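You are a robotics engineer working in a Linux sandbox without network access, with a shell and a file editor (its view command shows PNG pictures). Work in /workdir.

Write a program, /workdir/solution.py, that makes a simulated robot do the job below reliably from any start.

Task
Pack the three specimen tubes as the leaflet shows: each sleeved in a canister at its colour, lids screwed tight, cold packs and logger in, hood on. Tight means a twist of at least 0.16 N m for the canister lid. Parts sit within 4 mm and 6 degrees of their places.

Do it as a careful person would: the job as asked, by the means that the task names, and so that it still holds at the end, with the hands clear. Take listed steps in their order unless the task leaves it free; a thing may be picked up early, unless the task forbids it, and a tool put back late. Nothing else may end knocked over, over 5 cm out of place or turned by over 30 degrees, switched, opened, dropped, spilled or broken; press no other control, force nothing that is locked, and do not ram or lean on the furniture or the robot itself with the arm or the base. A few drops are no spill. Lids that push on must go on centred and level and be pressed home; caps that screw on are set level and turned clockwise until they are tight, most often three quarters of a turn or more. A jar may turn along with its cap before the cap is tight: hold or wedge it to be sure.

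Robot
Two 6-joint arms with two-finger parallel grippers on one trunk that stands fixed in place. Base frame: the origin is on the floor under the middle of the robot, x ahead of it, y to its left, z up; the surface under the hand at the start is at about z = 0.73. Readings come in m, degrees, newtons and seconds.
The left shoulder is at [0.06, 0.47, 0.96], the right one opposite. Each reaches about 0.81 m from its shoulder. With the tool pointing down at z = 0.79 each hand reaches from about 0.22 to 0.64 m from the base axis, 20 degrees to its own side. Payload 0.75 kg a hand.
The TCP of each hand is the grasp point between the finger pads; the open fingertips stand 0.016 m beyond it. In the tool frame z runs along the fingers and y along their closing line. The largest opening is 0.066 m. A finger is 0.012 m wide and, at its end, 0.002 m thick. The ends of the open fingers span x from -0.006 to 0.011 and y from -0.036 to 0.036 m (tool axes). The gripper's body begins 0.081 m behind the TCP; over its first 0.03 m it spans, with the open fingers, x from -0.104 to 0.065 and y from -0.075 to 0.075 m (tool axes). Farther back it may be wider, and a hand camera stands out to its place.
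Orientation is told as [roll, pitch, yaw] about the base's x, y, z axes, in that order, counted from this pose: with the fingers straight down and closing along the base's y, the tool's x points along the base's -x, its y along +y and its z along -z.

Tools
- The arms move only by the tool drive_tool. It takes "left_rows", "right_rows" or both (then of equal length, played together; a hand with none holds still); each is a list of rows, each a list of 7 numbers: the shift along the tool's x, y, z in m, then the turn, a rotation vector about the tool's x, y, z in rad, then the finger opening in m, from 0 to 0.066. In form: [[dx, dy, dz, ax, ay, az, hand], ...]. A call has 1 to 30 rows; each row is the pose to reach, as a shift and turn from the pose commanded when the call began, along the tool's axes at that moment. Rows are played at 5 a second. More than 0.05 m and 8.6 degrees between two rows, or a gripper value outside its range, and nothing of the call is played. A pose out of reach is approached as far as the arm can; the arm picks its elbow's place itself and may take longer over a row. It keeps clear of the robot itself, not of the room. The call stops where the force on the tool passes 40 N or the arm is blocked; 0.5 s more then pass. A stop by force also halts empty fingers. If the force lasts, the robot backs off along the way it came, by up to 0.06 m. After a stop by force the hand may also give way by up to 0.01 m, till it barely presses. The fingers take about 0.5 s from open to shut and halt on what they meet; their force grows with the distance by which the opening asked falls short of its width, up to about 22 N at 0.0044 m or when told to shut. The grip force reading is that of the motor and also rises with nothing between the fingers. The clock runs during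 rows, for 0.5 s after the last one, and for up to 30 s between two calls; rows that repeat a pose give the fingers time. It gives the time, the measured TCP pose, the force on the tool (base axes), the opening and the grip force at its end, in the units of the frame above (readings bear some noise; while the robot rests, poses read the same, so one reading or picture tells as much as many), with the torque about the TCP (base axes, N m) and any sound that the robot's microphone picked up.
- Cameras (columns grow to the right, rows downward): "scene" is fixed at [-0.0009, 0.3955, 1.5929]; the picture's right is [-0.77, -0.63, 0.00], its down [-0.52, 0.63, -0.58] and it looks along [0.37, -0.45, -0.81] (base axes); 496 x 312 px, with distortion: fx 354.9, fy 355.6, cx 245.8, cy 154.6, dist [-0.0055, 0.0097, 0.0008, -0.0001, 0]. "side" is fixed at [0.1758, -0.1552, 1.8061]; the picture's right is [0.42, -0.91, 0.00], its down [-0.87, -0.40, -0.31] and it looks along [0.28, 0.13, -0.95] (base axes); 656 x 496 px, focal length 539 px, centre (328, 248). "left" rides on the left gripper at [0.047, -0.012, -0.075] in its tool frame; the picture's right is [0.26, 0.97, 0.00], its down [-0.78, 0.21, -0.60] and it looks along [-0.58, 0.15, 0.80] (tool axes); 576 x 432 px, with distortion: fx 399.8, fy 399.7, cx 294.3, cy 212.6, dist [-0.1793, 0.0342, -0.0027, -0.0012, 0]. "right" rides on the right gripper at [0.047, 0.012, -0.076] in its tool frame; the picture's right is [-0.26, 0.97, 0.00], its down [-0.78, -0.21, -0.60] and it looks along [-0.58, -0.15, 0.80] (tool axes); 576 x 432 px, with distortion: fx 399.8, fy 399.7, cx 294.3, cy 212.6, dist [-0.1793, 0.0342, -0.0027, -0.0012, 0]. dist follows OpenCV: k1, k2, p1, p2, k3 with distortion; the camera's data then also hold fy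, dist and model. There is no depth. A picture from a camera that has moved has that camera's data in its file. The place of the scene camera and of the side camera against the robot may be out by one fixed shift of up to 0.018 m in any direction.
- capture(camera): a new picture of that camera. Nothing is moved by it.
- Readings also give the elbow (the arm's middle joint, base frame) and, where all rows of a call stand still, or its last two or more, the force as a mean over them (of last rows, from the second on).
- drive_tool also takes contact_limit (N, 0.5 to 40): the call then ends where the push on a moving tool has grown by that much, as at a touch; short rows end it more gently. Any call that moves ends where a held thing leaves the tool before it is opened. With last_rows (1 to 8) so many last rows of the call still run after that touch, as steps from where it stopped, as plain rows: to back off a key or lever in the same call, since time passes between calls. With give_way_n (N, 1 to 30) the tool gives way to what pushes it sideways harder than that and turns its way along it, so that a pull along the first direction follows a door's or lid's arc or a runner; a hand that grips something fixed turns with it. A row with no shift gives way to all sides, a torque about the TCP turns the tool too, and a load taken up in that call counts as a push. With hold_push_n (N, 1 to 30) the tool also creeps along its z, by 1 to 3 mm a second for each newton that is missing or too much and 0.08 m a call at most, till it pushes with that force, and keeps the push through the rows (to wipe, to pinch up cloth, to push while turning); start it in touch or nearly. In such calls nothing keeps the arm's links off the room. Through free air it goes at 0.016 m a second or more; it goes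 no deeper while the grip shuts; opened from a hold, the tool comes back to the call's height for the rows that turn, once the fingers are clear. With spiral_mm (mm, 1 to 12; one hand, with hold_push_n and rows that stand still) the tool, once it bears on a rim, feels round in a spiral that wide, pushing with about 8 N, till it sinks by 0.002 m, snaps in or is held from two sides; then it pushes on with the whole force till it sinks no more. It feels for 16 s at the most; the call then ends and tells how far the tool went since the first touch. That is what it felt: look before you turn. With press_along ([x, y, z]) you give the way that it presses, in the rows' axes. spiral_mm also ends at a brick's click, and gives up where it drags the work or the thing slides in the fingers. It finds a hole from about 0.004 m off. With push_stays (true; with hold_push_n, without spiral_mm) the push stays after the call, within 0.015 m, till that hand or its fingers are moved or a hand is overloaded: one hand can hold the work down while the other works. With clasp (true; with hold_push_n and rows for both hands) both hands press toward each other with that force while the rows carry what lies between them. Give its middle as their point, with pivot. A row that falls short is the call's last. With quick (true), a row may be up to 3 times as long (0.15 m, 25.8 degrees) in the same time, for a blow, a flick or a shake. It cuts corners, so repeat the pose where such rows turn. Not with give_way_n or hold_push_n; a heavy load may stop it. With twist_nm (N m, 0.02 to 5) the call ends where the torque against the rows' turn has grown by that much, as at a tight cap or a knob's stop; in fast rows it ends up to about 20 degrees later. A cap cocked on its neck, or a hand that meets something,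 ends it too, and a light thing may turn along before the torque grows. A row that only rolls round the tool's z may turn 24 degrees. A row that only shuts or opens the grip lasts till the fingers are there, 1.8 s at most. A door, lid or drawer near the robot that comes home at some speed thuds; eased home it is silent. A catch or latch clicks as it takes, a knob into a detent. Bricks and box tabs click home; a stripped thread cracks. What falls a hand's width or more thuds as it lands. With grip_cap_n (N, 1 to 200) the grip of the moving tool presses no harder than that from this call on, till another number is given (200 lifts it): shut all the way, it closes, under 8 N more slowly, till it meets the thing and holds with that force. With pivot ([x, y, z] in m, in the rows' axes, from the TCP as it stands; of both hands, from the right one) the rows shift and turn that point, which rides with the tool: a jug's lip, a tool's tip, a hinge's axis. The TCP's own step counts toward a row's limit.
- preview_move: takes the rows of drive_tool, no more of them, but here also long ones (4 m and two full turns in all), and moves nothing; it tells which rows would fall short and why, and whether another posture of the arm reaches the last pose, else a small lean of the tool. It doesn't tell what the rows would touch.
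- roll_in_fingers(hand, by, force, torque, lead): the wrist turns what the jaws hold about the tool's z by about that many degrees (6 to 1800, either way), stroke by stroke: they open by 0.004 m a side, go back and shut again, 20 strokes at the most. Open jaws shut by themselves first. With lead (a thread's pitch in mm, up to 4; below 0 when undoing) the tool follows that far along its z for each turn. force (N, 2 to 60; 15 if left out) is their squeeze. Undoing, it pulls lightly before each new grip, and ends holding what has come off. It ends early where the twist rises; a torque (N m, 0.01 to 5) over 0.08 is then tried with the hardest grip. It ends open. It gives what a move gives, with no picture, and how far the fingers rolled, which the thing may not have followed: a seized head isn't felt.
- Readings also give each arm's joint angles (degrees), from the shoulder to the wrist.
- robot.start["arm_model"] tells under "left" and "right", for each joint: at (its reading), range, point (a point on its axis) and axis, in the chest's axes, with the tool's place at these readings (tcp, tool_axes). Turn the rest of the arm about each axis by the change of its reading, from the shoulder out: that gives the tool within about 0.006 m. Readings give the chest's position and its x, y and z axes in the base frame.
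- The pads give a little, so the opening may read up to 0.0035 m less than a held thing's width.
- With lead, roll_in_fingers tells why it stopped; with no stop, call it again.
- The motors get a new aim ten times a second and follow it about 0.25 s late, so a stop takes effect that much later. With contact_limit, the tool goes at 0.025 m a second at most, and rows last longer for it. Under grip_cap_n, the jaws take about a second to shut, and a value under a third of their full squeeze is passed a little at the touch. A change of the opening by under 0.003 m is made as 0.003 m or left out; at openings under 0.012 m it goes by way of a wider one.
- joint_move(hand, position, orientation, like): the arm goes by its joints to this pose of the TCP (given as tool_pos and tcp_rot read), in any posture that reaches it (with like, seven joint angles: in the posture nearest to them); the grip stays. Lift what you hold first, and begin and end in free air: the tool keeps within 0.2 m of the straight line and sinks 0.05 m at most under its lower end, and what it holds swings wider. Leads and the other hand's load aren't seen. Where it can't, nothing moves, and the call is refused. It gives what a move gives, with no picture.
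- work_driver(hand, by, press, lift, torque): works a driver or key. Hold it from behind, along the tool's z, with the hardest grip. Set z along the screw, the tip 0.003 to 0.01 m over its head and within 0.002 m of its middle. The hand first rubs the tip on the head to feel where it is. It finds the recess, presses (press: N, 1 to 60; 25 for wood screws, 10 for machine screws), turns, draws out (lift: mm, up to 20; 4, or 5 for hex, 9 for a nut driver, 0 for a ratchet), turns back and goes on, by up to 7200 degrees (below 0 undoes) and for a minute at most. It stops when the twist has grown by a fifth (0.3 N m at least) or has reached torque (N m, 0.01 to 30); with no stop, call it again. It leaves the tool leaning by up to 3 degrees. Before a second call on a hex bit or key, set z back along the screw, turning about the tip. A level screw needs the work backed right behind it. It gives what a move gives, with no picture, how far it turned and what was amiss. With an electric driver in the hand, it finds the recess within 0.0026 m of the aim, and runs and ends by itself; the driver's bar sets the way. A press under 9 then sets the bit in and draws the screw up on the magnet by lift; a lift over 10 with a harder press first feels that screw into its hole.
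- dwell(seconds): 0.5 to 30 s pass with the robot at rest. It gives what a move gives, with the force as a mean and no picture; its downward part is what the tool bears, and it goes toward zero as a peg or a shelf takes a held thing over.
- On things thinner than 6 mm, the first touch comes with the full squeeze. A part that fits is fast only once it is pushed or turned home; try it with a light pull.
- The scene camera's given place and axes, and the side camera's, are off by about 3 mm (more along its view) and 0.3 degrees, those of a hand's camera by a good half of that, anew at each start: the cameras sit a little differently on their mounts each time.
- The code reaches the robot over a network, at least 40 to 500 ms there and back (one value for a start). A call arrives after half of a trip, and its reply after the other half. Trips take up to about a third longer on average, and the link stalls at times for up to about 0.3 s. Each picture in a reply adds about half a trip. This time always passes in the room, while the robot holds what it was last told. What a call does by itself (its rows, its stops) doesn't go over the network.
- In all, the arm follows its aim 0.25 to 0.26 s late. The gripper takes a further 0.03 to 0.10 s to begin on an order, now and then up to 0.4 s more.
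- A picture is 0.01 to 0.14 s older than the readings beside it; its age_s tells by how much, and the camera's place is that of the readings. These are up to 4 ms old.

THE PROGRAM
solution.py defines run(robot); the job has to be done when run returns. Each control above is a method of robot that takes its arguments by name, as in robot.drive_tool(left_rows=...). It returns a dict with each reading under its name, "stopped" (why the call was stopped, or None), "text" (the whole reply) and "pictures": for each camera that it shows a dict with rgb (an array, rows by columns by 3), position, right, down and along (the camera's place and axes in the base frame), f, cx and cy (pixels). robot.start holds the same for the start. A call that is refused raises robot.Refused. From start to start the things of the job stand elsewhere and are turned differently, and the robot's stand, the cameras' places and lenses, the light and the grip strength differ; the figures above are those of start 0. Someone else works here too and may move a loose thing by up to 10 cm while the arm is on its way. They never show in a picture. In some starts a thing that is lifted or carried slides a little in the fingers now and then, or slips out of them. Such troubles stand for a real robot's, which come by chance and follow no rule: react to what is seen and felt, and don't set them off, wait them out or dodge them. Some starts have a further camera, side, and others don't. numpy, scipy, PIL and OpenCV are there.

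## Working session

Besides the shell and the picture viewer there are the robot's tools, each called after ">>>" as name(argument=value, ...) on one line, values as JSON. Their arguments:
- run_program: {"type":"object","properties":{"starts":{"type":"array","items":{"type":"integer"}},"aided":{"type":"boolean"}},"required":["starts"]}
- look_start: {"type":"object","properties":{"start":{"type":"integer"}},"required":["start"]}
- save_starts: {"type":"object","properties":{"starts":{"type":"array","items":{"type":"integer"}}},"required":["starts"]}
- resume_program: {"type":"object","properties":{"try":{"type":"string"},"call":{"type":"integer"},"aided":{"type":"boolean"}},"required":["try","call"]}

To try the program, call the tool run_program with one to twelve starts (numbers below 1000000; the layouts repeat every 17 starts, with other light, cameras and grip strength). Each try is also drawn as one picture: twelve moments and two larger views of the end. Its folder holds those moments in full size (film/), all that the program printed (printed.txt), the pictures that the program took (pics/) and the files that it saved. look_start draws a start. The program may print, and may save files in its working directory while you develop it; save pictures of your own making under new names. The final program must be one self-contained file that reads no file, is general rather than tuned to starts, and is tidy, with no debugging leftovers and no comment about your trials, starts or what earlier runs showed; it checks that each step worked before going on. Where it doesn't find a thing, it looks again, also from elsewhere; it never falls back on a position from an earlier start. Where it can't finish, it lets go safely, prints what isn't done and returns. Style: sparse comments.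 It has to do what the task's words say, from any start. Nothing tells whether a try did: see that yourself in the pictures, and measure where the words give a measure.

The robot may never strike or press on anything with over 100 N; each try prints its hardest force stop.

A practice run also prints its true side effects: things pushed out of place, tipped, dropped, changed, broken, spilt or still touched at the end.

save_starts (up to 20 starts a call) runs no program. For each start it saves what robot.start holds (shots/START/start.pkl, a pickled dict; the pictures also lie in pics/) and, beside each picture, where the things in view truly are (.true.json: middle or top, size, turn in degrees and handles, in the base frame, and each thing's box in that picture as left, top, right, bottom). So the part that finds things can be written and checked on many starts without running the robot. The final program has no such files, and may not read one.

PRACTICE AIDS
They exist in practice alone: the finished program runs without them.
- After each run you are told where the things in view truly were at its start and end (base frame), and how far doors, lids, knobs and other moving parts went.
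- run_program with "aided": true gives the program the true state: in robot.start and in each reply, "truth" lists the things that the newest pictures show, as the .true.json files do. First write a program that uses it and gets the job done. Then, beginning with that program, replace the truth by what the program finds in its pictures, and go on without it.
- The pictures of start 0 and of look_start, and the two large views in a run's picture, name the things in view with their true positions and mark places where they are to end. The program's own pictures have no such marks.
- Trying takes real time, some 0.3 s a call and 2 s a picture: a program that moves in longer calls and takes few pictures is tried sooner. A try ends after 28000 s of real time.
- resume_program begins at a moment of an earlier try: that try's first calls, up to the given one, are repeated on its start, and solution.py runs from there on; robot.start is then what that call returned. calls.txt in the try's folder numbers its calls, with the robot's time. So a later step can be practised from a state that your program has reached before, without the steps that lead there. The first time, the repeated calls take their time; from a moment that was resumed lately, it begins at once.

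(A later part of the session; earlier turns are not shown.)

>>> run_program(starts=[19,20,28,4,8,12,2,3], aided=true)

```text
start 19: the program ran to its end; ended at 270 s after 102 calls; force stops 0; side effects: none; picture: runs/014_start19/film.png
truly, at the start (base frame, m): square canister middle [0.455, 0.25, 0.771], turned -90.0 degrees; absorbent sleeve middle [0.524, 0.282, 0.776], turned 12.0 degrees; red capped specimen tube middle [0.61, 0.17, 0.786], turned -90.0 degrees; square canister middle [0.455, 0.17, 0.771], turned -90.0 degrees; absorbent sleeve middle [0.535, 0.17, 0.776], turned -90.0 degrees; yellow capped specimen tube middle [0.61, 0.09, 0.786], turned -90.0 degrees; square canister middle [0.471, 0.058, 0.771], turned 119.0 degrees; absorbent sleeve middle [0.56, 0.055, 0.776], turned 43.0 degrees; green capped specimen tube middle [0.61, 0.25, 0.786], turned -90.0 degrees; slim cold pack middle [0.348, -0.599, 0.739], turned -3.0 degrees; slim cold pack middle [0.352, -0.347, 0.775], turned -90.0 degrees; slim cold pack middle [0.408, -0.463, 0.775], turned -90.0 degrees; slim cold pack middle [0.408, -0.347, 0.775], turned -90.0 degrees; temperature logger middle [0.35, -0.18, 0.776], turned -90.0 degrees; shipper hood middle [0.545, -0.415, 0.801], turned -90.0 degrees; canister lid middle [0.371, 0.282, 0.763], turned 151.0 degrees
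truly, at the end (base frame, m): square canister middle [0.455, 0.25, 0.771], turned -90.0 degrees; absorbent sleeve middle [0.524, 0.282, 0.776], turned 12.0 degrees; red capped specimen tube middle [0.61, 0.17, 0.786], turned -90.0 degrees; square canister middle [0.503, -0.197, 0.787], turned 90.0 degrees; absorbent sleeve middle [0.535, 0.17, 0.776], turned -90.0 degrees; yellow capped specimen tube middle [0.61, 0.09, 0.786], turned -90.0 degrees; square canister middle [0.471, 0.058, 0.771], turned 119.0 degrees; absorbent sleeve middle [0.56, 0.055, 0.776], turned 43.0 degrees; green capped specimen tube middle [0.61, 0.25, 0.786], turned -90.0 degrees; slim cold pack middle [0.348, -0.599, 0.739], turned -3.0 degrees; slim cold pack middle [0.352, -0.347, 0.775], turned -90.0 degrees; slim cold pack middle [0.408, -0.463, 0.775], turned -90.0 degrees; slim cold pack middle [0.408, -0.347, 0.775], turned -90.0 degrees; temperature logger middle [0.35, -0.18, 0.776], turned -90.0 degrees; shipper hood middle [0.545, -0.415, 0.801], turned -90.0 degrees; canister lid middle [0.371, 0.282, 0.763], turned 151.0 degrees
Packed: all steps are done.
cpu 31 setbacks 0

start 20: the program ran to its end; ended at 372 s after 119 calls; force stops 0; side effects: none; picture: runs/014_start20/film.png
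truly, at the start (base frame, m): square canister middle [0.461, 0.318, 0.769], turned 161.0 degrees; absorbent sleeve middle [0.562, 0.362, 0.747], turned 177.0 degrees; red capped specimen tube middle [0.61, 0.17, 0.786], turned -90.0 degrees; square canister middle [0.437, 0.205, 0.771], turned -72.0 degrees; absorbent sleeve middle [0.505, 0.216, 0.776], turned -25.0 degrees; yellow capped specimen tube middle [0.61, 0.09, 0.786], turned -90.0 degrees; square canister middle [0.457, 0.123, 0.771], turned 124.0 degrees; absorbent sleeve middle [0.535, 0.09, 0.776], turned -90.0 degrees; green capped specimen tube middle [0.61, 0.25, 0.786], turned -90.0 degrees; slim cold pack middle [0.409, -0.598, 0.739], turned -157.0 degrees; slim cold pack middle [0.352, -0.347, 0.775], turned -90.0 degrees; slim cold pack middle [0.408, -0.463, 0.775], turned -90.0 degrees; slim cold pack middle [0.408, -0.347, 0.775], turned -90.0 degrees; temperature logger middle [0.35, -0.18, 0.776], turned -90.0 degrees; shipper hood middle [0.545, -0.415, 0.801], turned -90.0 degrees; canister lid middle [0.329, 0.273, 0.763], turned 132.0 degrees
truly, at the end (base frame, m): square canister middle [0.505, -0.197, 0.787], turned 0.0 degrees; absorbent sleeve middle [0.506, -0.196, 0.796], turned -180.0 degrees; red capped specimen tube middle [0.61, 0.17, 0.786], turned -90.0 degrees; square canister middle [0.437, 0.205, 0.771], turned -72.0 degrees; absorbent sleeve middle [0.505, 0.216, 0.776], turned -25.0 degrees; yellow capped specimen tube middle [0.61, 0.09, 0.786], turned -90.0 degrees; square canister middle [0.457, 0.123, 0.771], turned 124.0 degrees; absorbent sleeve middle [0.535, 0.09, 0.776], turned -90.0 degrees; green capped specimen tube middle [0.61, 0.25, 0.786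], turned -90.0 degrees; slim cold pack middle [0.409, -0.598, 0.739], turned -157.0 degrees; slim cold pack middle [0.352, -0.347, 0.775], turned -90.0 degrees; slim cold pack middle [0.408, -0.463, 0.775], turned -90.0 degrees; slim cold pack middle [0.408, -0.347, 0.775], turned -90.0 degrees; temperature logger middle [0.35, -0.18, 0.776], turned -90.0 degrees; shipper hood middle [0.545, -0.415, 0.801], turned -90.0 degrees; canister lid middle [0.329, 0.273, 0.763], turned 132.0 degrees
Packed: all steps are done.
cpu 93 setbacks 0

start 28: the program ran to its end; ended at 160 s after 62 calls; force stops 0; side effects: none; picture: runs/014_start28/film.png
truly, at the start (base frame, m): square canister middle [0.505, 0.3, 0.771], turned -90.0 degrees; absorbent sleeve middle [0.58, 0.348, 0.776], turned 3.0 degrees; red capped specimen tube middle [0.66, 0.22, 0.786], turned -90.0 degrees; square canister middle [0.505, 0.22, 0.771], turned -90.0 degrees; absorbent sleeve middle [0.567, 0.216, 0.776], turned 13.0 degrees; yellow capped specimen tube middle [0.66, 0.14, 0.786], turned -90.0 degrees; square canister middle [0.511, 0.148, 0.771], turned -4.0 degrees; absorbent sleeve middle [0.578, 0.162, 0.776], turned -2.0 degrees; green capped specimen tube middle [0.66, 0.3, 0.786], turned -90.0 degrees; slim cold pack middle [0.415, -0.516, 0.763], turned 175.0 degrees; slim cold pack middle [0.402, -0.297, 0.775], turned -90.0 degrees; slim cold pack middle [0.458, -0.413, 0.775], turned -90.0 degrees; slim cold pack middle [0.458, -0.297, 0.775], turned -90.0 degrees; temperature logger middle [0.4, -0.13, 0.776], turned -90.0 degrees; shipper hood middle [0.595, -0.365, 0.801], turned -90.0 degrees; canister lid middle [0.363, 0.29, 0.763],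 turned 80.0 degrees
truly, at the end (base frame, m): square canister middle [0.505, 0.3, 0.771], turned -90.0 degrees; absorbent sleeve middle [0.58, 0.348, 0.776], turned 3.0 degrees; red capped specimen tube middle [0.66, 0.22, 0.786], turned -90.0 degrees; square canister middle [0.505, 0.22, 0.771], turned -90.0 degrees; absorbent sleeve middle [0.567, 0.216, 0.776], turned 13.0 degrees; yellow capped specimen tube middle [0.66, 0.14, 0.786], turned -90.0 degrees; square canister middle [0.511, 0.148, 0.771], turned -4.0 degrees; absorbent sleeve middle [0.578, 0.162, 0.776], turned -2.0 degrees; green capped specimen tube middle [0.66, 0.3, 0.786], turned -90.0 degrees; slim cold pack middle [0.415, -0.516, 0.763], turned 175.0 degrees; slim cold pack middle [0.402, -0.297, 0.775], turned -90.0 degrees; slim cold pack middle [0.458, -0.413, 0.775], turned -90.0 degrees; slim cold pack middle [0.613, -0.007, 0.787], turned 90.0 degrees; temperature logger middle [0.4, -0.13, 0.776], turned -90.0 degrees; shipper hood middle [0.595, -0.365, 0.801], turned -90.0 degrees; canister lid middle [0.363, 0.29, 0.763], turned 80.0 degrees
Packed: all steps are done.
cpu 22 setbacks 0

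start 4: the program ran to its end; ended at 307 s after 108 calls; force stops 0; side effects: none; picture: runs/014_start4/film.png
truly, at the start (base frame, m): square canister middle [0.455, 0.3, 0.771], turned -90.0 degrees; absorbent sleeve middle [0.497, 0.405, 0.747], turned -1.0 degrees; red capped specimen tube middle [0.61, 0.22, 0.786], turned -90.0 degrees; square canister middle [0.48, 0.238, 0.771], turned -95.0 degrees; absorbent sleeve middle [0.549, 0.218, 0.776], turned -36.0 degrees; yellow capped specimen tube middle [0.61, 0.14, 0.786], turned -90.0 degrees; square canister middle [0.47, 0.108, 0.771], turned -111.0 degrees; absorbent sleeve middle [0.545, 0.137, 0.776], turned -74.0 degrees; green capped specimen tube middle [0.61, 0.3, 0.786], turned -90.0 degrees; slim cold pack middle [0.352, -0.413, 0.775], turned -90.0 degrees; slim cold pack middle [0.352, -0.297, 0.775], turned -90.0 degrees; slim cold pack middle [0.408, -0.413, 0.775], turned -90.0 degrees; slim cold pack middle [0.408, -0.297, 0.775], turned -90.0 degrees; temperature logger middle [0.35, -0.13, 0.776], turned -90.0 degrees; shipper hood middle [0.545, -0.365, 0.801], turned -90.0 degrees; canister lid middle [0.314, 0.308, 0.763], turned -45.0 degrees
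truly, at the end (base frame, m): square canister middle [0.504, -0.148, 0.787], turned 180.0 degrees; absorbent sleeve middle [0.504, -0.15, 0.796], turned -151.0 degrees; red capped specimen tube middle [0.61, 0.22, 0.786], turned -90.0 degrees; square canister middle [0.48, 0.238, 0.771], turned -95.0 degrees; absorbent sleeve middle [0.549, 0.218, 0.776], turned -36.0 degrees; yellow capped specimen tube middle [0.61, 0.14, 0.786], turned -90.0 degrees; square canister middle [0.47, 0.108, 0.771], turned -111.0 degrees; absorbent sleeve middle [0.545, 0.137, 0.776], turned -74.0 degrees; green capped specimen tube middle [0.61, 0.3, 0.786], turned -90.0 degrees; slim cold pack middle [0.352, -0.413, 0.775], turned -90.0 degrees; slim cold pack middle [0.352, -0.297, 0.775], turned -90.0 degrees; slim cold pack middle [0.408, -0.413, 0.775], turned -90.0 degrees; slim cold pack middle [0.408, -0.297, 0.775], turned -90.0 degrees; temperature logger middle [0.35, -0.13, 0.776], turned -90.0 degrees; shipper hood middle [0.545, -0.365, 0.801], turned -90.0 degrees; canister lid middle [0.314, 0.308, 0.763], turned -45.0 degrees
Packed: all steps are done.
cpu 51 setbacks 0

start 8: the program ran to its end; ended at 292 s after 106 calls; force stops 0; side effects: none; picture: runs/014_start8/film.png
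truly, at the start (base frame, m): square canister middle [0.455, 0.4, 0.771], turned -90.0 degrees; absorbent sleeve middle [0.518, 0.503, 0.747], turned 175.0 degrees; red capped specimen tube middle [0.61, 0.32, 0.786], turned -90.0 degrees; square canister middle [0.466, 0.309, 0.771], turned -74.0 degrees; absorbent sleeve middle [0.533, 0.349, 0.776], turned 157.0 degrees; yellow capped specimen tube middle [0.61, 0.24, 0.786], turned -90.0 degrees; square canister middle [0.429, 0.222, 0.771], turned -22.0 degrees; absorbent sleeve middle [0.542, 0.214, 0.776], turned 136.0 degrees; green capped specimen tube middle [0.61, 0.4, 0.786], turned -90.0 degrees; slim cold pack middle [0.316, -0.311, 0.771], turned 103.0 degrees; slim cold pack middle [0.27, -0.185, 0.739], turned 94.0 degrees; slim cold pack middle [0.408, -0.313, 0.775], turned -90.0 degrees; slim cold pack middle [0.408, -0.197, 0.775], turned -90.0 degrees; temperature logger middle [0.35, -0.03, 0.776], turned -90.0 degrees; shipper hood middle [0.545, -0.265, 0.801], turned -90.0 degrees; canister lid middle [0.36, 0.417, 0.763], turned 160.0 degrees
truly, at the end (base frame, m): square canister middle [0.455, 0.4, 0.771], turned -90.0 degrees; absorbent sleeve middle [0.505, -0.049, 0.796], turned 105.0 degrees; red capped specimen tube middle [0.61, 0.32, 0.786], turned -90.0 degrees; square canister middle [0.466, 0.309, 0.771], turned -74.0 degrees; absorbent sleeve middle [0.533, 0.349, 0.776], turned 157.0 degrees; yellow capped specimen tube middle [0.61, 0.24, 0.786], turned -90.0 degrees; square canister middle [0.505, -0.049, 0.787], turned -180.0 degrees; absorbent sleeve middle [0.542, 0.214, 0.776], turned 136.0 degrees; green capped specimen tube middle [0.61, 0.4, 0.786], turned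 -90.0 degrees; slim cold pack middle [0.316, -0.311, 0.771], turned 103.0 degrees; slim cold pack middle [0.27, -0.185, 0.739], turned 94.0 degrees; slim cold pack middle [0.408, -0.313, 0.775], turned -90.0 degrees; slim cold pack middle [0.408, -0.197, 0.775], turned -90.0 degrees; temperature logger middle [0.35, -0.03, 0.776], turned -90.0 degrees; shipper hood middle [0.545, -0.265, 0.801], turned -90.0 degrees; canister lid middle [0.36, 0.417, 0.763], turned 160.0 degrees
Packed: all steps are done.
cpu 39 setbacks 0

start 12: the program ran to its end; ended at 341 s after 129 calls; force stops 0; side effects: none; picture: runs/014_start12/film.png
truly, at the start (base frame, m): square canister middle [0.482, 0.44, 0.771], turned -153.0 degrees; absorbent sleeve middle [0.593, 0.502, 0.748], turned -3.0 degrees; red capped specimen tube middle [0.61, 0.32, 0.786], turned -90.0 degrees; square canister middle [0.455, 0.32, 0.771], turned -90.0 degrees; absorbent sleeve middle [0.535, 0.32, 0.776], turned -90.0 degrees; yellow capped specimen tube middle [0.61, 0.24, 0.786], turned -90.0 degrees; square canister middle [0.457, 0.213, 0.771], turned -134.0 degrees; absorbent sleeve middle [0.548, 0.227, 0.776], turned 88.0 degrees; green capped specimen tube middle [0.61, 0.4, 0.786], turned -90.0 degrees; slim cold pack middle [0.377, -0.447, 0.739], turned 28.0 degrees; slim cold pack middle [0.352, -0.197, 0.775], turned -90.0 degrees; slim cold pack middle [0.408, -0.313, 0.775], turned -90.0 degrees; slim cold pack middle [0.408, -0.197, 0.775], turned -90.0 degrees; temperature logger middle [0.35, -0.03, 0.776], turned -90.0 degrees; shipper hood middle [0.545, -0.265, 0.801], turned -90.0 degrees; canister lid middle [0.375, 0.432, 0.763], turned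 22.0 degrees
truly, at the end (base frame, m): square canister middle [0.482, 0.44, 0.771], turned -153.0 degrees; absorbent sleeve middle [0.507, -0.048, 0.796], turned -72.0 degrees; red capped specimen tube middle [0.61, 0.32, 0.786], turned -90.0 degrees; square canister middle [0.507, -0.048, 0.787], turned 90.0 degrees; absorbent sleeve middle [0.535, 0.32, 0.776], turned -90.0 degrees; yellow capped specimen tube middle [0.61, 0.24, 0.786], turned -90.0 degrees; square canister middle [0.457, 0.213, 0.771], turned -134.0 degrees; absorbent sleeve middle [0.548, 0.227, 0.776], turned 88.0 degrees; green capped specimen tube middle [0.61, 0.4, 0.786], turned -90.0 degrees; slim cold pack middle [0.377, -0.447, 0.739], turned 28.0 degrees; slim cold pack middle [0.352, -0.197, 0.775], turned -90.0 degrees; slim cold pack middle [0.408, -0.313, 0.775], turned -90.0 degrees; slim cold pack middle [0.408, -0.197, 0.775], turned -90.0 degrees; temperature logger middle [0.35, -0.03, 0.776], turned -90.0 degrees; shipper hood middle [0.545, -0.265, 0.801], turned -90.0 degrees; canister lid middle [0.375, 0.432, 0.763], turned 22.0 degrees
Packed: all steps are done.
cpu 56 setbacks 0

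start 2: the program ran to its end; ended at 252 s after 96 calls; force stops 0; side effects: none; picture: runs/014_start2/film.png
truly, at the start (base frame, m): square canister middle [0.455, 0.25, 0.771], turned -90.0 degrees; absorbent sleeve middle [0.524, 0.282, 0.776], turned 12.0 degrees; red capped specimen tube middle [0.61, 0.17, 0.786], turned -90.0 degrees; square canister middle [0.455, 0.17, 0.771], turned -90.0 degrees; absorbent sleeve middle [0.535, 0.17, 0.776], turned -90.0 degrees; yellow capped specimen tube middle [0.61, 0.09, 0.786], turned -90.0 degrees; square canister middle [0.471, 0.058, 0.771], turned 119.0 degrees; absorbent sleeve middle [0.56, 0.055, 0.776], turned 43.0 degrees; green capped specimen tube middle [0.61, 0.25, 0.786], turned -90.0 degrees; slim cold pack middle [0.348, -0.599, 0.739], turned -3.0 degrees; slim cold pack middle [0.352, -0.347, 0.775], turned -90.0 degrees; slim cold pack middle [0.408, -0.463, 0.775], turned -90.0 degrees; slim cold pack middle [0.408, -0.347, 0.775], turned -90.0 degrees; temperature logger middle [0.35, -0.18, 0.776], turned -90.0 degrees; shipper hood middle [0.545, -0.415, 0.801], turned -90.0 degrees; canister lid middle [0.371, 0.282, 0.763], turned 151.0 degrees
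truly, at the end (base frame, m): square canister middle [0.455, 0.25, 0.771], turned -90.0 degrees; absorbent sleeve middle [0.524, 0.282, 0.776], turned 12.0 degrees; red capped specimen tube middle [0.61, 0.17, 0.786], turned -90.0 degrees; square canister middle [0.504, -0.197, 0.787], turned 90.0 degrees; absorbent sleeve middle [0.535, 0.17, 0.776], turned -90.0 degrees; yellow capped specimen tube middle [0.61, 0.09, 0.786], turned -90.0 degrees; square canister middle [0.471, 0.058, 0.771], turned 119.0 degrees; absorbent sleeve middle [0.56, 0.055, 0.776], turned 43.0 degrees; green capped specimen tube middle [0.61, 0.25, 0.786], turned -90.0 degrees; slim cold pack middle [0.348, -0.599, 0.739], turned -3.0 degrees; slim cold pack middle [0.352, -0.347, 0.775], turned -90.0 degrees; slim cold pack middle [0.408, -0.463, 0.775], turned -90.0 degrees; slim cold pack middle [0.408, -0.347, 0.775], turned -90.0 degrees; temperature logger middle [0.35, -0.18, 0.776], turned -90.0 degrees; shipper hood middle [0.545, -0.415, 0.801], turned -90.0 degrees; canister lid middle [0.371, 0.282, 0.763], turned 151.0 degrees
Packed: all steps are done.
cpu 30 setbacks 0

start 3: the program ran to its end; ended at 683 s after 248 calls; force stops 0; side effects: ship liner is still touched; picture: runs/014_start3/film.png
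truly, at the start (base frame, m): square canister middle [0.461, 0.318, 0.769], turned 161.0 degrees; absorbent sleeve middle [0.562, 0.362, 0.747], turned 177.0 degrees; red capped specimen tube middle [0.61, 0.17, 0.786], turned -90.0 degrees; square canister middle [0.437, 0.205, 0.771], turned -72.0 degrees; absorbent sleeve middle [0.505, 0.216, 0.776], turned -25.0 degrees; yellow capped specimen tube middle [0.61, 0.09, 0.786], turned -90.0 degrees; square canister middle [0.457, 0.123, 0.771], turned 124.0 degrees; absorbent sleeve middle [0.535, 0.09, 0.776], turned -90.0 degrees; green capped specimen tube middle [0.61, 0.25, 0.786], turned -90.0 degrees; slim cold pack middle [0.409, -0.598, 0.739], turned -157.0 degrees; slim cold pack middle [0.352, -0.347, 0.775], turned -90.0 degrees; slim cold pack middle [0.408, -0.463, 0.775], turned -90.0 degrees; slim cold pack middle [0.408, -0.347, 0.775], turned -90.0 degrees; temperature logger middle [0.35, -0.18, 0.776], turned -90.0 degrees; shipper hood middle [0.545, -0.415, 0.801], turned -90.0 degrees; canister lid middle [0.329, 0.273, 0.763], turned 132.0 degrees
truly, at the end (base frame, m): square canister middle [0.504, -0.197, 0.787], turned 0.0 degrees; absorbent sleeve middle [0.503, -0.199, 0.874], turned -150.0 degrees; red capped specimen tube middle [0.61, 0.17, 0.786], turned -90.0 degrees; square canister middle [0.437, 0.205, 0.771], turned -72.0 degrees; absorbent sleeve middle [0.505, 0.216, 0.776], turned -25.0 degrees; yellow capped specimen tube middle [0.61, 0.09, 0.786], turned -90.0 degrees; square canister middle [0.457, 0.123, 0.771], turned 124.0 degrees; absorbent sleeve middle [0.535, 0.09, 0.776], turned -90.0 degrees; green capped specimen tube middle [0.61, 0.25, 0.786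], turned -90.0 degrees; slim cold pack middle [0.409, -0.598, 0.739], turned -157.0 degrees; slim cold pack middle [0.352, -0.347, 0.775], turned -90.0 degrees; slim cold pack middle [0.408, -0.463, 0.775], turned -90.0 degrees; slim cold pack middle [0.408, -0.347, 0.775], turned -90.0 degrees; temperature logger middle [0.351, -0.179, 0.776], turned -90.0 degrees; shipper hood middle [0.545, -0.415, 0.801], turned -90.0 degrees; canister lid middle [0.329, 0.273, 0.763], turned 132.0 degrees
Stopped (the sleeve does not go in). Not done: canisters in the pockets, sleeves in the canisters, tubes in the sleeves, lids screwed tight, cold packs in, logger in, hood on.
The right arm stays where it is: no room to set the sleeve down.
cpu 157 setbacks 6
```

```bash
cd /workdir; cat n.sh; for s in 3; do ./n.sh 014_start$s | grep -v "seed\|flip\|homes\|calibrate" | cut -c1-200 | head -150; done
```

```text
#!/bin/bash
grep -v '^#\|^servo\|^seed\|^homes\|flip\|^calib\|^move\|^found\|^settle\|^at grip' /workdir/runs/$1/notes.txt | sed 's/  */ /g'
bench (496.0 -124.0 730.0 | yaw 0.0 tilt 0.0) 0.66
STEP finding the parts
orient lid (-174.3 307.8 33.0 | yaw -0.6 tilt 0.2) [array([], dtype=float64), array([-0.01, -0.04, -0.02])]
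orient lid (-176.3 393.0 33.0 | yaw -1.2 tilt 0.1) [array([], dtype=float64), array([-0.04, -0.04])]
orient lid (-158.1 206.6 33.0 | yaw 0.0 tilt 0.1) [array([], dtype=float64), array([-0.04, -0.04])]
orient sleeve (-0.1 336.0 45.9 | yaw 0.6 tilt 0.1) [array([1.8 , 1.45, 2.18]), array([], dtype=float64)]
orient sleeve (30.1 210.0 46.0 | yaw 0.1 tilt 0.0) [array([1.72, 1.98]), array([], dtype=float64)]
orient sleeve (58.0 483.2 17.8 | yaw -3.1 tilt 90.0) [array([], dtype=float64), array([], dtype=float64)]
ODD [('canister', '(-42.6 437.8 37.7 | yaw 158.5 tilt 15.8)', np.float64(0.48), False), ('sleeve', '(58.0 483.2 17.8 | yaw -3.1 tilt 90.0)', np.float64(0.43), np.True_), ('cold pack', '(-96.2 -479.0 9
STEP canisters in the pockets
plan canister 3.2 spot
pick canister left 0.77 146 [-0.2 0.2 1. -0.5 0.4 2.7] (-42.9 438.1 38.7 | yaw 161.3 tilt 16.3) tilt 14
grasp canister 44.9
measure canister 1 0.64 418 [-0.7 0.3 0.6 1.1 1.5 0.6] (-43.6 438.1 60.1 | yaw 161.6 tilt 15.2)
plan canister 3.2 held spot
put canister left 1 (-160.0 115.0 41.0 | yaw 90.0 tilt 0.0) rise 0 tilt 6
measure canister 1 0.44 430 [ 0.3 -0.2 -0.3 0. -0. 0.1] (-158.9 114.6 56.1 | yaw 90.2 tilt 0.2)
 down to 0 miss [ 0.01 -0.78 -0.01] [-0.1 0.3 0.9] None
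left canister 0.55 218 [ 0.3 0.1 -0.1 -0.2 -0.1 -0.6]
plan canister 0.6 goal
pick canister right 0.75 250 [-0.2 0.3 -0. 0.4 0. 0.1] (-159.9 115.4 40.9 | yaw 89.5 tilt 0.3) tilt 0
grasp canister 44.9
measure canister 1 0.55 419 [ 1.1 -0.1 -0.1 0.3 -0.4 0.3] (-159.5 116.0 61.3 | yaw 89.8 tilt 0.9)
plan canister 0.3 held goal
put canister right 2 (0.0 -78.0 61.0 | yaw 0.0 tilt 0.0) rise 4 tilt 0
measure canister 2 0.43 460 [ 0.6 -0.3 -4.1 -1. -1.1 -0.8] (0.6 -78.1 104.6 | yaw -0.5 tilt 1.7)
measure canister 2 0.49 460 [ 0. -0. 0.1 0.1 0.2 -0.1] (-0.5 -76.9 106.4 | yaw 0.2 tilt 0.2)
 down to 22 miss [-0.84 1.62 0.26] [-3. -1.2 -1.9] None
 down to 4 miss [-0.27 0.62 0.15] [-2.4 -1.3 -1.8] None
left canister 0.5 261 [-0.9 0.4 -0.9 -0.3 0.7 0.2]
 reconsider 0.43 [('(56.7 483.1 17.9 | yaw 178.0 tilt 89.9)', np.float64(0.44))]
inspect sleeve ('(56.7 485.1 19.2 | yaw -2.5 tilt 90.1)', np.float64(0.48))
orient sleeve (56.7 485.1 19.2 | yaw -2.5 tilt 90.1) [array([-0.01]), array([-0.24])]
plan sleeve 6.3 meet
pick sleeve left 0.54 119 [ 0.8 -0.6 0.3 0.1 0. -0.8] (57.5 484.6 19.5 | yaw -3.3 tilt 90.2) tilt 6
grasp sleeve 34.0
measure sleeve 1 0.52 204 [-0.3 1.7 0.9 1.6 -0.1 0.3] (57.7 486.0 39.5 | yaw -2.9 tilt 91.8)
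plan sleeve 6.0 held meet
measure sleeve 2 0.22 258 [-1.2 0.8 1.5 -3.5 -2.2 -0.2] (-107.7 51.9 245.8 | yaw 30.0 tilt 45.3)
lose sleeve (-178.0 39.1 48.3 | yaw -0.0 tilt 45.1)
SETBACK the sleeve did not sit in the fingers as it should
below sleeve [np.float64(0.17)]
search ['sleeve'] [-0.28 -0.02 -0.06 0.16]
orient sleeve (-177.0 20.2 25.6 | yaw -0.3 tilt 90.1) [array([], dtype=float64), array([], dtype=float64)]
 reconsider 0.5 [('(-177.0 21.4 25.6 | yaw 2.0 tilt 90.0)', np.float64(0.45))]
inspect sleeve ('(-176.2 21.1 24.4 | yaw -0.0 tilt 87.8)', np.float64(0.55))
orient sleeve (-176.2 21.1 24.4 | yaw -0.0 tilt 87.8) [array([], dtype=float64), array([0.08])]
plan sleeve 4.5 goal
pick sleeve right 0.47 113 [ 0.4 0.4 0.9 1.5 -0. -0.2] (-175.8 21.5 25.3 | yaw -0.2 tilt 89.3) tilt 18
grasp sleeve 34.0
measure sleeve 1 0.38 208 [ 1.4 0.5 0.1 0.2 -0.2 -0.2] (-176.0 22.8 46.4 | yaw -0.4 tilt 89.8)
plan sleeve 3.7 held goal
put sleeve right 2 (-0.9 -77.6 86.0 | yaw 75.0 tilt 0.0) rise 20 tilt 70
 inside (-0.4 -77.7 56.2 | yaw 0.2 tilt 0.8)
measure sleeve 2 0.5 215 [ 0.8 1. -0.7 0.5 0.5 0.1] (-2.6 -78.6 142.2 | yaw 75.1 tilt 0.7)
 down to 50 miss [ -2.59 -5.61 -14.28] [-1.2 1.2 14.6] None
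 inside (-0.4 -77.7 56.2 | yaw 0.3 tilt 0.7)
measure sleeve 2 0.52 204 [-0.1 0.1 -0.2 0.1 0.1 -0. ] (-2.9 -79.6 140.4 | yaw 74.7 tilt 0.5)
 down to 50 miss [ -3.94 -4.62 -14.66] [-0.7 0.1 15.5] None
 down to 50 miss [ -2.73 -6.95 -14.61] [-0.6 1.7 14.2] None
 down to 50 miss [ -1.49 -6.6 -14.24] [-1.9 -0.4 16.7] None
 down to 50 miss [ -3.11 -4.55 -14.35] [-2. -1.2 15.9] None
 down to 50 miss [ -4.94 -4.44 -14.76] [ 0. 1.7 15.4] None
 inside (-0.3 -77.6 56.2 | yaw 0.3 tilt 0.7)
measure sleeve 2 0.51 203 [ 0.2 -0. 0.2 0. -0. -0. ] (-2.2 -79.2 141.4 | yaw 74.7 tilt 0.3)
 down to 50 miss [ -4.24 -4.89 -14.99] [ 0. 0.4 15.9] None
 down to 50 miss [ -2.99 -6.13 -14.51] [-0.7 0.3 16.3] None
 down to 50 miss [ -2.57 -6.39 -14.44] [-0.5 1.5 16.1] None
 down to 50 miss [ -3.55 -3.98 -15.22] [-1.2 0.4 15.5] None
 down to 50 miss [ -4.7 -5.02 -14.98] [ 1.3 1.7 16.1] None
SETBACK the sleeve does not go in
plan sleeve 3.7 held goal
put sleeve right 1 (-0.9 -77.6 86.0 | yaw 75.0 tilt 0.0) rise 20 tilt 70
 inside (-0.2 -77.7 56.2 | yaw 0.3 tilt 0.7)
measure sleeve 1 0.46 153 [-0.3 -0.1 0.2 -0.1 -0.3 -0. ] (-1.8 -78.4 142.3 | yaw 75.0 tilt 0.2)
 down to 50 miss [ -3.56 -4.57 -14.18] [-2.2 -0.9 15.9] None
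 inside (-0.3 -77.7 56.2 | yaw 0.3 tilt 0.7)
measure sleeve 1 0.45 152 [ 0. -0.1 0.2 0. -0.1 -0. ] (-2.1 -80.1 140.9 | yaw 74.9 tilt 0.0)
 down to 50 miss [ -3.93 -5.58 -14.22] [-0.9 0.8 15.9] None
 down to 50 miss [ -4.39 -4.9 -13.79] [-0.9 -0.8 15.8] None
 down to 50 miss [ -2.9 -7.92 -14.08] [-1.5 2.5 13.5] None
 down to 50 miss [ -3.43 -5.92 -14.41] [-1.2 0.6 15.5] None
 down to 50 miss [ -3.91 -4.54 -14.11] [-1.3 -0.6 13.5] None
 inside (-0.3 -77.6 56.2 | yaw 0.4 tilt 0.7)
measure sleeve 1 0.46 153 [-0. -0.1 0.2 0. 0.4 -0. ] (-1.3 -79.3 142.0 | yaw 74.9 tilt 0.5)
 down to 50 miss [ -3.52 -5.15 -15.02] [-1.6 -0.9 16.2] None
 down to 50 miss [ -4.13 -6.37 -15.58] [-0.5 0. 15. ] None
 down to 50 miss [ -2.58 -7.17 -15.33] [-1.2 0.5 14.8] None
 down to 50 miss [ -4.41 -4.2 -15.85] [ 0. 2.5 15.4] None
 down to 50 miss [ -4.28 -4.57 -15.53] [ 1. 0.9 14.4] None
SETBACK the sleeve does not go in
plan sleeve 3.7 held goal
put sleeve right 2 (-0.9 -77.6 86.0 | yaw 75.0 tilt 0.0) rise 20 tilt 70
 inside (-0.4 -77.6 56.3 | yaw 0.4 tilt 0.7)
measure sleeve 2 0.51 205 [-0.2 -0. -0.6 -0. 0.5 -0. ] (-1.8 -78.1 141.8 | yaw 75.2 tilt 0.8)
 down to 50 miss [ -4.02 -6.15 -16.87] [-1.1 0.9 16.5] None
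 inside (-0.3 -77.8 56.2 | yaw 0.4 tilt 0.7)
measure sleeve 2 0.52 205 [ 0.1 0.1 -0.1 -0. 0.2 0. ] (-2.4 -77.9 141.3 | yaw 74.9 tilt 0.2)
 down to 50 miss [ -5.13 -5.39 -17.05] [-0.4 -0.3 17.9] None
 down to 50 miss [ -4.89 -4.8 -16.91] [ 0.5 0.9 15.5] None
 down to 50 miss [ -4.45 -5.85 -16.96] [-0.2 1.3 14.8] None
 down to 50 miss [ -3.93 -4.47 -16.87] [-2.1 -2.2 18.3] None
 down to 50 miss [ -5.31 -3.69 -16.86] [-0.2 0.6 15.4] None
 inside (-0.3 -77.7 56.3 | yaw 0.4 tilt 0.7)
measure sleeve 2 0.51 204 [ 0. 0.1 0.1 0. -0.2 -0.1] (-2.6 -79.3 141.7 | yaw 75.1 tilt 0.4)
 down to 50 miss [ -4.9 -4.86 -16.64] [-1.2 -1.9 17.9] None
 down to 50 miss [ -3.37 -6.42 -16.44] [-3.4 -0.1 17. ] None
 down to 50 miss [ -2.96 -6.51 -16.03] [-2.3 -0.9 19.1] None
 down to 50 miss [ -5.16 -4.69 -16.7 ] [-1.2 -0.7 16.2] None
 down to 50 miss [ -5.66 -3.37 -16.8 ] [-0.3 -0.6 17.4] None
SETBACK the sleeve does not go in
SETBACK no room to set the sleeve down
SETBACK no room to set the sleeve down
```

```bash
cd /workdir && for s in 19 2 20 4 8 12 28; do echo == $s; grep "ODD\|orient\|inspect\|reconsider" runs/014_start$s/notes.txt | cut -c1-250; done
```

```text
== 19
orient lid (-204.1 307.9 30.9 | yaw 0.8 tilt 17.9) [array([], dtype=float64), array([ 0.03, -0.04,  0.02])]
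orient lid (-191.2 137.0 33.1 | yaw 2.9 tilt 0.1) [array([], dtype=float64), array([-0.01, -0.03])]
orient lid (-134.7 401.9 33.0 | yaw 0.4 tilt 0.1) [array([], dtype=float64), array([-0.03, -0.04])]
orient sleeve (18.9 401.8 46.0 | yaw -0.8 tilt 0.0) [array([1.61, 2.02]), array([], dtype=float64)]
orient sleeve (30.1 290.0 45.9 | yaw -0.8 tilt 0.0) [array([1.59, 1.86]), array([], dtype=float64)]
orient sleeve (55.1 175.0 45.8 | yaw 0.2 tilt 0.0) [array([1.56, 1.69, 1.8 ]), array([], dtype=float64)]
ODD [('lid', '(-204.1 307.9 30.9 | yaw 0.8 tilt 17.9)', np.float64(0.65), np.False_), ('cold pack', '(-157.9 -478.8 9.1 | yaw -2.8 tilt 90.0)', np.float64(0.59), False)]
== 2
orient lid (-191.3 137.0 33.0 | yaw -2.1 tilt 0.1) [array([], dtype=float64), array([-0.  , -0.03])]
orient lid (-203.7 308.1 31.4 | yaw -0.5 tilt 18.4) [array([], dtype=float64), array([ 0.03, -0.  ,  0.  ])]
orient lid (-134.2 401.6 33.0 | yaw -1.1 tilt 0.0) [array([], dtype=float64), array([-0.02, -0.06])]
orient sleeve (30.0 289.7 46.0 | yaw -0.3 tilt 0.0) [array([1.63, 2.22]), array([], dtype=float64)]
orient sleeve (55.0 174.6 45.9 | yaw -0.4 tilt 0.1) [array([1.57, 1.79]), array([], dtype=float64)]
orient sleeve (18.7 401.4 46.0 | yaw 0.8 tilt 0.1) [array([1.39, 1.85]), array([], dtype=float64)]
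ODD [('lid', '(-203.7 308.1 31.4 | yaw -0.5 tilt 18.4)', np.float64(0.62), np.False_), ('cold pack', '(-157.8 -478.7 9.1 | yaw -2.7 tilt 90.0)', np.float64(0.59), False)]
== 20
orient lid (-157.8 206.7 33.0 | yaw -2.2 tilt 0.1) [array([], dtype=float64), array([-0.02, -0.05])]
orient lid (-176.1 393.1 33.0 | yaw -0.1 tilt 0.0) [array([], dtype=float64), array([-0.03, -0.06])]
orient lid (-174.2 308.0 32.9 | yaw 0.3 tilt 0.1) [array([], dtype=float64), array([ 0.02, -0.04, -0.01])]
orient sleeve (-0.3 335.8 45.9 | yaw -0.0 tilt 0.1) [array([1.59, 1.66, 2.03]), array([], dtype=float64)]
orient sleeve (30.1 210.2 45.9 | yaw -0.6 tilt 0.1) [array([1.83, 2.03]), array([], dtype=float64)]
orient sleeve (58.1 481.6 17.7 | yaw -3.0 tilt 90.0) [array([], dtype=float64), array([], dtype=float64)]
ODD [('canister', '(-43.5 437.1 38.6 | yaw 71.9 tilt 15.4)', np.float64(0.49), False), ('sleeve', '(58.1 481.6 17.7 | yaw -3.0 tilt 90.0)', np.float64(0.52), np.True_), ('cold pack', '(-96.6 -479.2 9.1 | yaw 23.3 tilt 90.0)', np.float64(0.58), False)
  reconsider 0.41 [('(57.2 481.4 17.6 | yaw 176.9 tilt 90.0)', np.float64(0.44))]
inspect sleeve ('(57.5 483.4 17.3 | yaw -2.9 tilt 89.8)', np.float64(0.46))
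orient sleeve (57.5 483.4 17.3 | yaw -2.9 tilt 89.8) [array([-0.]), array([-0.12])]
  reconsider 0.4 [('(57.4 481.4 17.6 | yaw 176.8 tilt 90.1)', np.float64(0.44))]
inspect sleeve ('(57.7 483.6 17.2 | yaw -3.2 tilt 89.6)', np.float64(0.45))
orient sleeve (57.7 483.6 17.2 | yaw -3.2 tilt 89.6) [array([-0.  ,  0.01]), array([-0.22, -0.11])]
== 4
orient lid (-135.4 289.8 33.0 | yaw -0.8 tilt 0.1) [array([], dtype=float64), array([-0.02, -0.05,  0.01])]
orient lid (-148.3 172.7 33.0 | yaw -1.7 tilt 0.2) [array([], dtype=float64), array([-0.06, -0.03])]
orient lid (-191.7 377.8 33.0 | yaw 0.8 tilt 0.1) [array([], dtype=float64), array([-0.03, -0.04])]
orient sleeve (39.8 207.0 46.0 | yaw 0.1 tilt 0.0) [array([1.58, 2.12]), array([], dtype=float64)]
orient sleeve (43.8 287.9 46.0 | yaw -0.6 tilt 0.0) [array([1.51, 1.99]), array([], dtype=float64)]
orient sleeve (-7.5 476.0 17.7 | yaw 179.7 tilt 90.0) [array([], dtype=float64), array([0.04])]
ODD [('sleeve', '(-7.5 476.0 17.7 | yaw 179.7 tilt 90.0)', np.float64(0.41), np.True_)]
  reconsider 0.49 [('(-8.6 476.0 17.8 | yaw 180.0 tilt 89.9)', np.float64(0.46))]
inspect sleeve ('(-8.6 476.1 18.3 | yaw 179.8 tilt 89.6)', np.float64(0.54))
orient sleeve (-8.6 476.1 18.3 | yaw 179.8 tilt 89.6) [array([0.35]), array([-0.03])]
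== 8
orient lid (-135.4 289.7 33.0 | yaw 0.8 tilt 0.2) [array([], dtype=float64), array([ 0.  , -0.05, -0.03])]
orient lid (-164.6 137.6 33.0 | yaw 0.3 tilt 0.0) [array([], dtype=float64), array([-0.04])]
orient sleeve (27.9 318.9 46.0 | yaw -0.2 tilt 0.1) [array([1.55, 2.22]), array([], dtype=float64)]
orient sleeve (36.9 184.0 46.0 | yaw -1.5 tilt 0.0) [array([1.61, 2.1 ]), array([], dtype=float64)]
orient sleeve (10.7 472.9 17.7 | yaw 169.8 tilt 89.9) [array([], dtype=float64), array([], dtype=float64)]
orient lid (-145.3 387.4 33.1 | yaw -1.2 tilt 0.1) [array([], dtype=float64), array([ 0.01, -0.03])]
ODD [('sleeve', '(10.7 472.9 17.7 | yaw 169.8 tilt 89.9)', np.float64(0.44), np.True_), ('cold pack', '(-235.3 -215.1 9.1 | yaw -86.2 tilt 89.9)', np.float64(0.64), False)]
  reconsider 0.54 [('(13.0 472.9 17.7 | yaw 174.8 tilt 89.9)', np.float64(0.54))]
inspect sleeve ('(13.1 473.0 17.7 | yaw 174.9 tilt 89.6)', np.float64(0.59))
orient sleeve (13.1 473.0 17.7 | yaw 174.9 tilt 89.6) [array([0.25]), array([-0.06])]
== 12
orient lid (-129.7 403.0 33.0 | yaw 1.6 tilt 0.1) [array([], dtype=float64), array([-0.07, -0.  , -0.11,  0.01])]
orient lid (-135.1 290.9 32.9 | yaw -0.8 tilt 0.0) [array([], dtype=float64), array([ 0.02, -0.04, -0.04])]
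orient lid (-134.9 210.8 33.0 | yaw 0.1 tilt 0.0) [array([], dtype=float64), array([-0.02])]
orient sleeve (30.1 290.9 45.9 | yaw 1.0 tilt 0.0) [array([1.73, 2.07]), array([], dtype=float64)]
orient sleeve (42.7 197.5 45.9 | yaw 0.2 tilt 0.0) [array([2.04, 2.2 , 1.84]), array([], dtype=float64)]
orient sleeve (88.1 472.8 17.7 | yaw 177.7 tilt 90.0) [array([], dtype=float64), array([], dtype=float64)]
ODD [('lid', '(-134.9 210.8 33.0 | yaw 0.1 tilt 0.0)', np.float64(0.38), np.True_), ('sleeve', '(88.1 472.8 17.7 | yaw 177.7 tilt 90.0)', np.float64(0.57), np.True_), ('cold pack', '(-128.0 -477.2 9.0 | yaw 27.6 tilt 90.0)', np.float64(0.58), False),
  reconsider 0.39 []
inspect sleeve ('(88.2 472.2 18.0 | yaw 177.2 tilt 89.9)', np.float64(0.44))
orient sleeve (88.2 472.2 18.0 | yaw 177.2 tilt 89.9) [array([0.56]), array([0.01])]
== 28
orient lid (-134.9 289.5 33.0 | yaw -0.0 tilt 0.1) [array([], dtype=float64), array([ 0.01, -0.05])]
orient lid (-175.2 206.7 33.0 | yaw 0.5 tilt 0.2) [array([], dtype=float64), array([-0.05, -0.01])]
orient lid (-191.7 359.3 33.0 | yaw -0.4 tilt 0.1) [array([], dtype=float64), array([-0.04, -0.03])]
orient sleeve (12.0 285.7 46.0 | yaw 0.2 tilt 0.0) [array([1.6 , 1.99]), array([], dtype=float64)]
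orient sleeve (24.8 417.3 46.0 | yaw 0.1 tilt 0.0) [array([1.44, 1.38, 2.03]), array([], dtype=float64)]
orient sleeve (22.9 231.8 46.0 | yaw -0.7 tilt 0.1) [array([1.57]), array([], dtype=float64)]
ODD []
```

```bash
cd /workdir && cat pv.py; grep -n -B8 "^inspect" runs/014_start3/notes.txt | grep "capture\|inspect" ; grep -n -B12 "^inspect" runs/014_start20/notes.txt | grep "capture\|inspect"; grep -B4 "^measure sleeve" runs/014_start3/notes.txt | grep "capture\|measure" | head -30
```

```text
# pv.py folder call...: pictures of capture calls, tiled
import sys,glob,pickle,cv2,numpy as np
f='runs/'+sys.argv[1]; st,log=pickle.load(open(f+'/log.pkl','rb'))
files=sorted(glob.glob(f+'/pics/*.png'),key=lambda x:int(x.split('/')[-1].split('_')[0])); files=[x for x in files if not x.split('/')[-1].startswith('000_')]
F=dict(zip([i+1 for i,l in enumerate(log) if l[0]=='capture'],files)); ims=[]
for k in map(int,sys.argv[2:]):
    im=cv2.imread(F[k]); im=(255*(im/255.)**.7).astype(np.uint8); cv2.putText(im,str(k),(5,25),0,.8,(0,255,255),2); ims.append(im)
c=2 if len(ims) in(2,4) else 3 if len(ims)>1 else 1
while len(ims)%c: ims.append(0*ims[0])
im=np.vstack([np.hstack(ims[i:i+c]) for i in range(0,len(ims),c)])
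if c==3: im=cv2.resize(im,None,fx=.8,fy=.8,interpolation=cv2.INTER_AREA)
cv2.imwrite('o.png',im)
284:inspect sleeve ('(56.7 485.1 19.2 | yaw -2.5 tilt 90.1)', np.float64(0.48))
381:inspect sleeve ('(-176.2 21.1 24.4 | yaw -0.0 tilt 87.8)', np.float64(0.55))
270-#79 capture left
282:inspect sleeve ('(57.5 483.4 17.3 | yaw -2.9 tilt 89.8)', np.float64(0.46))
291-#83 capture left
303:inspect sleeve ('(57.7 483.6 17.2 | yaw -3.2 tilt 89.6)', np.float64(0.45))
#88 capture left
measure sleeve 1 0.52 204 [-0.3  1.7  0.9  1.6 -0.1  0.3] (57.7 486.0 39.5 | yaw -2.9 tilt 91.8)
#92 capture right
#93 capture left
measure sleeve 2 0.22 258 [-1.2  0.8  1.5 -3.5 -2.2 -0.2] (-107.7 51.9 245.8 | yaw 30.0 tilt 45.3)
#119 capture right
measure sleeve 1 0.38 208 [ 1.4  0.5  0.1  0.2 -0.2 -0.2] (-176.0 22.8 46.4 | yaw -0.4 tilt 89.8)
#124 capture right
#125 capture left
measure sleeve 2 0.5 215 [ 0.8  1.  -0.7  0.5  0.5  0.1] (-2.6 -78.6 142.2 | yaw 75.1 tilt 0.7)
#130 capture right
#131 capture left
measure sleeve 2 0.52 204 [-0.1  0.1 -0.2  0.1  0.1 -0. ] (-2.9 -79.6 140.4 | yaw 74.7 tilt 0.5)
#147 capture right
#148 capture left
measure sleeve 2 0.51 203 [ 0.2 -0.   0.2  0.  -0.  -0. ] (-2.2 -79.2 141.4 | yaw 74.7 tilt 0.3)
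#170 capture right
measure sleeve 1 0.46 153 [-0.3 -0.1  0.2 -0.1 -0.3 -0. ] (-1.8 -78.4 142.3 | yaw 75.0 tilt 0.2)
#174 capture right
measure sleeve 1 0.45 152 [ 0.  -0.1  0.2  0.  -0.1 -0. ] (-2.1 -80.1 140.9 | yaw 74.9 tilt 0.0)
#188 capture right
measure sleeve 1 0.46 153 [-0.  -0.1  0.2  0.   0.4 -0. ] (-1.3 -79.3 142.0 | yaw 74.9 tilt 0.5)
#209 capture right
#210 capture left
measure sleeve 2 0.51 205 [-0.2 -0.  -0.6 -0.   0.5 -0. ] (-1.8 -78.1 141.8 | yaw 75.2 tilt 0.8)
#214 capture right
#215 capture left
measure sleeve 2 0.52 205 [ 0.1  0.1 -0.1 -0.   0.2  0. ] (-2.4 -77.9 141.3 | yaw 74.9 tilt 0.2)
#229 capture right
#230 capture left
```

```bash
cd /workdir && grep -n "capture" runs/014_start3/notes.txt | sed -n 18,34p | tr '\n' ' '; python pv.py 014_start3 77 79 92 93 124 125
```

```text
87:#39 capture left 91:#41 capture left 191:#44 capture left 199:#48 capture left 207:#51 capture left 216:#56 capture left 225:#59 capture right 233:#63 capture right 244:#67 capture right 245:#68 capture left 249:#70 capture right 250:#71 capture left 261:#77 capture right 262:#78 capture left 267:#80 capture left 271:#82 capture left 290:#84 capture left Traceback (most recent call last):
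  File "/workdir/pv.py", line 7, in <module>
    im=cv2.imread(F[k]); im=(255*(im/255.)**.7).astype(np.uint8); cv2.putText(im,str(k),(5,25),0,.8,(0,255,255),2); ims.append(im)
                  ~^^^
KeyError: 79
```

View /workdir/o.png

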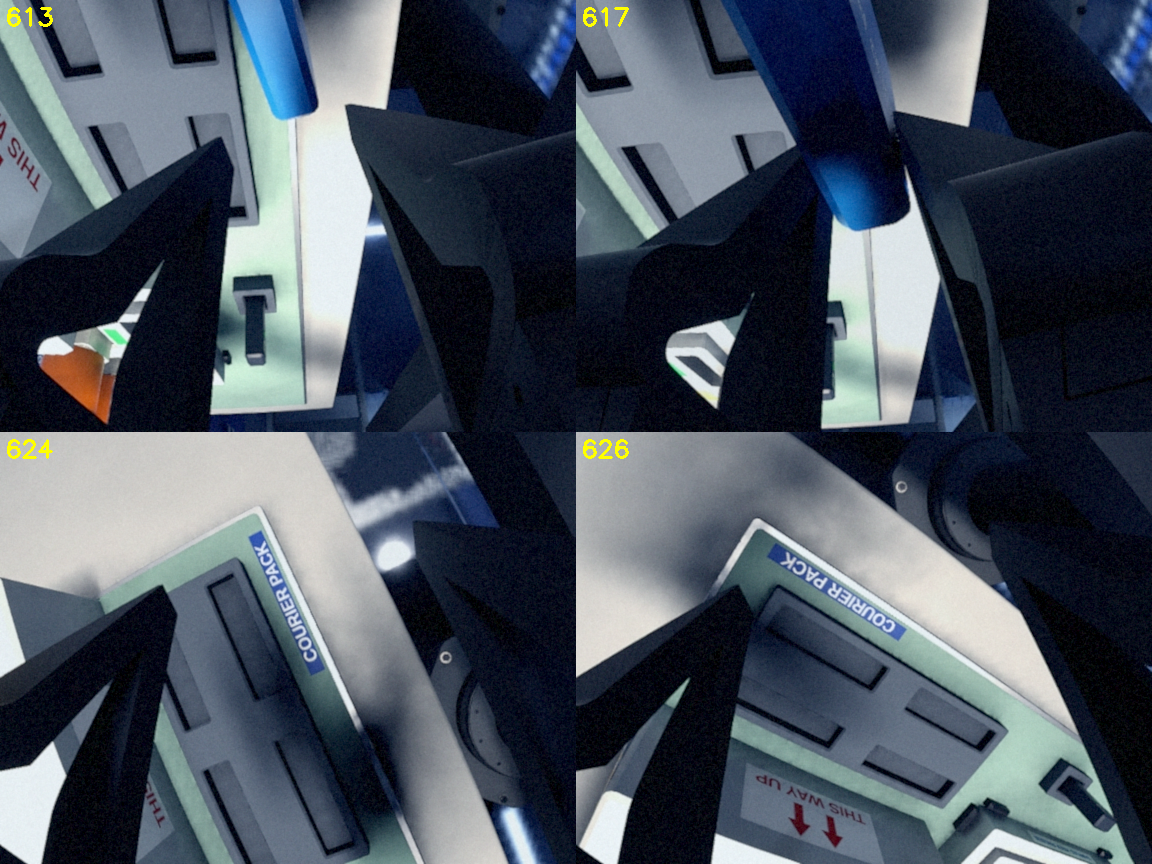

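```bash
cd /workdir && python pv.py 014_start3 80 82 92 93 124 125
```

```text
(no output)
```

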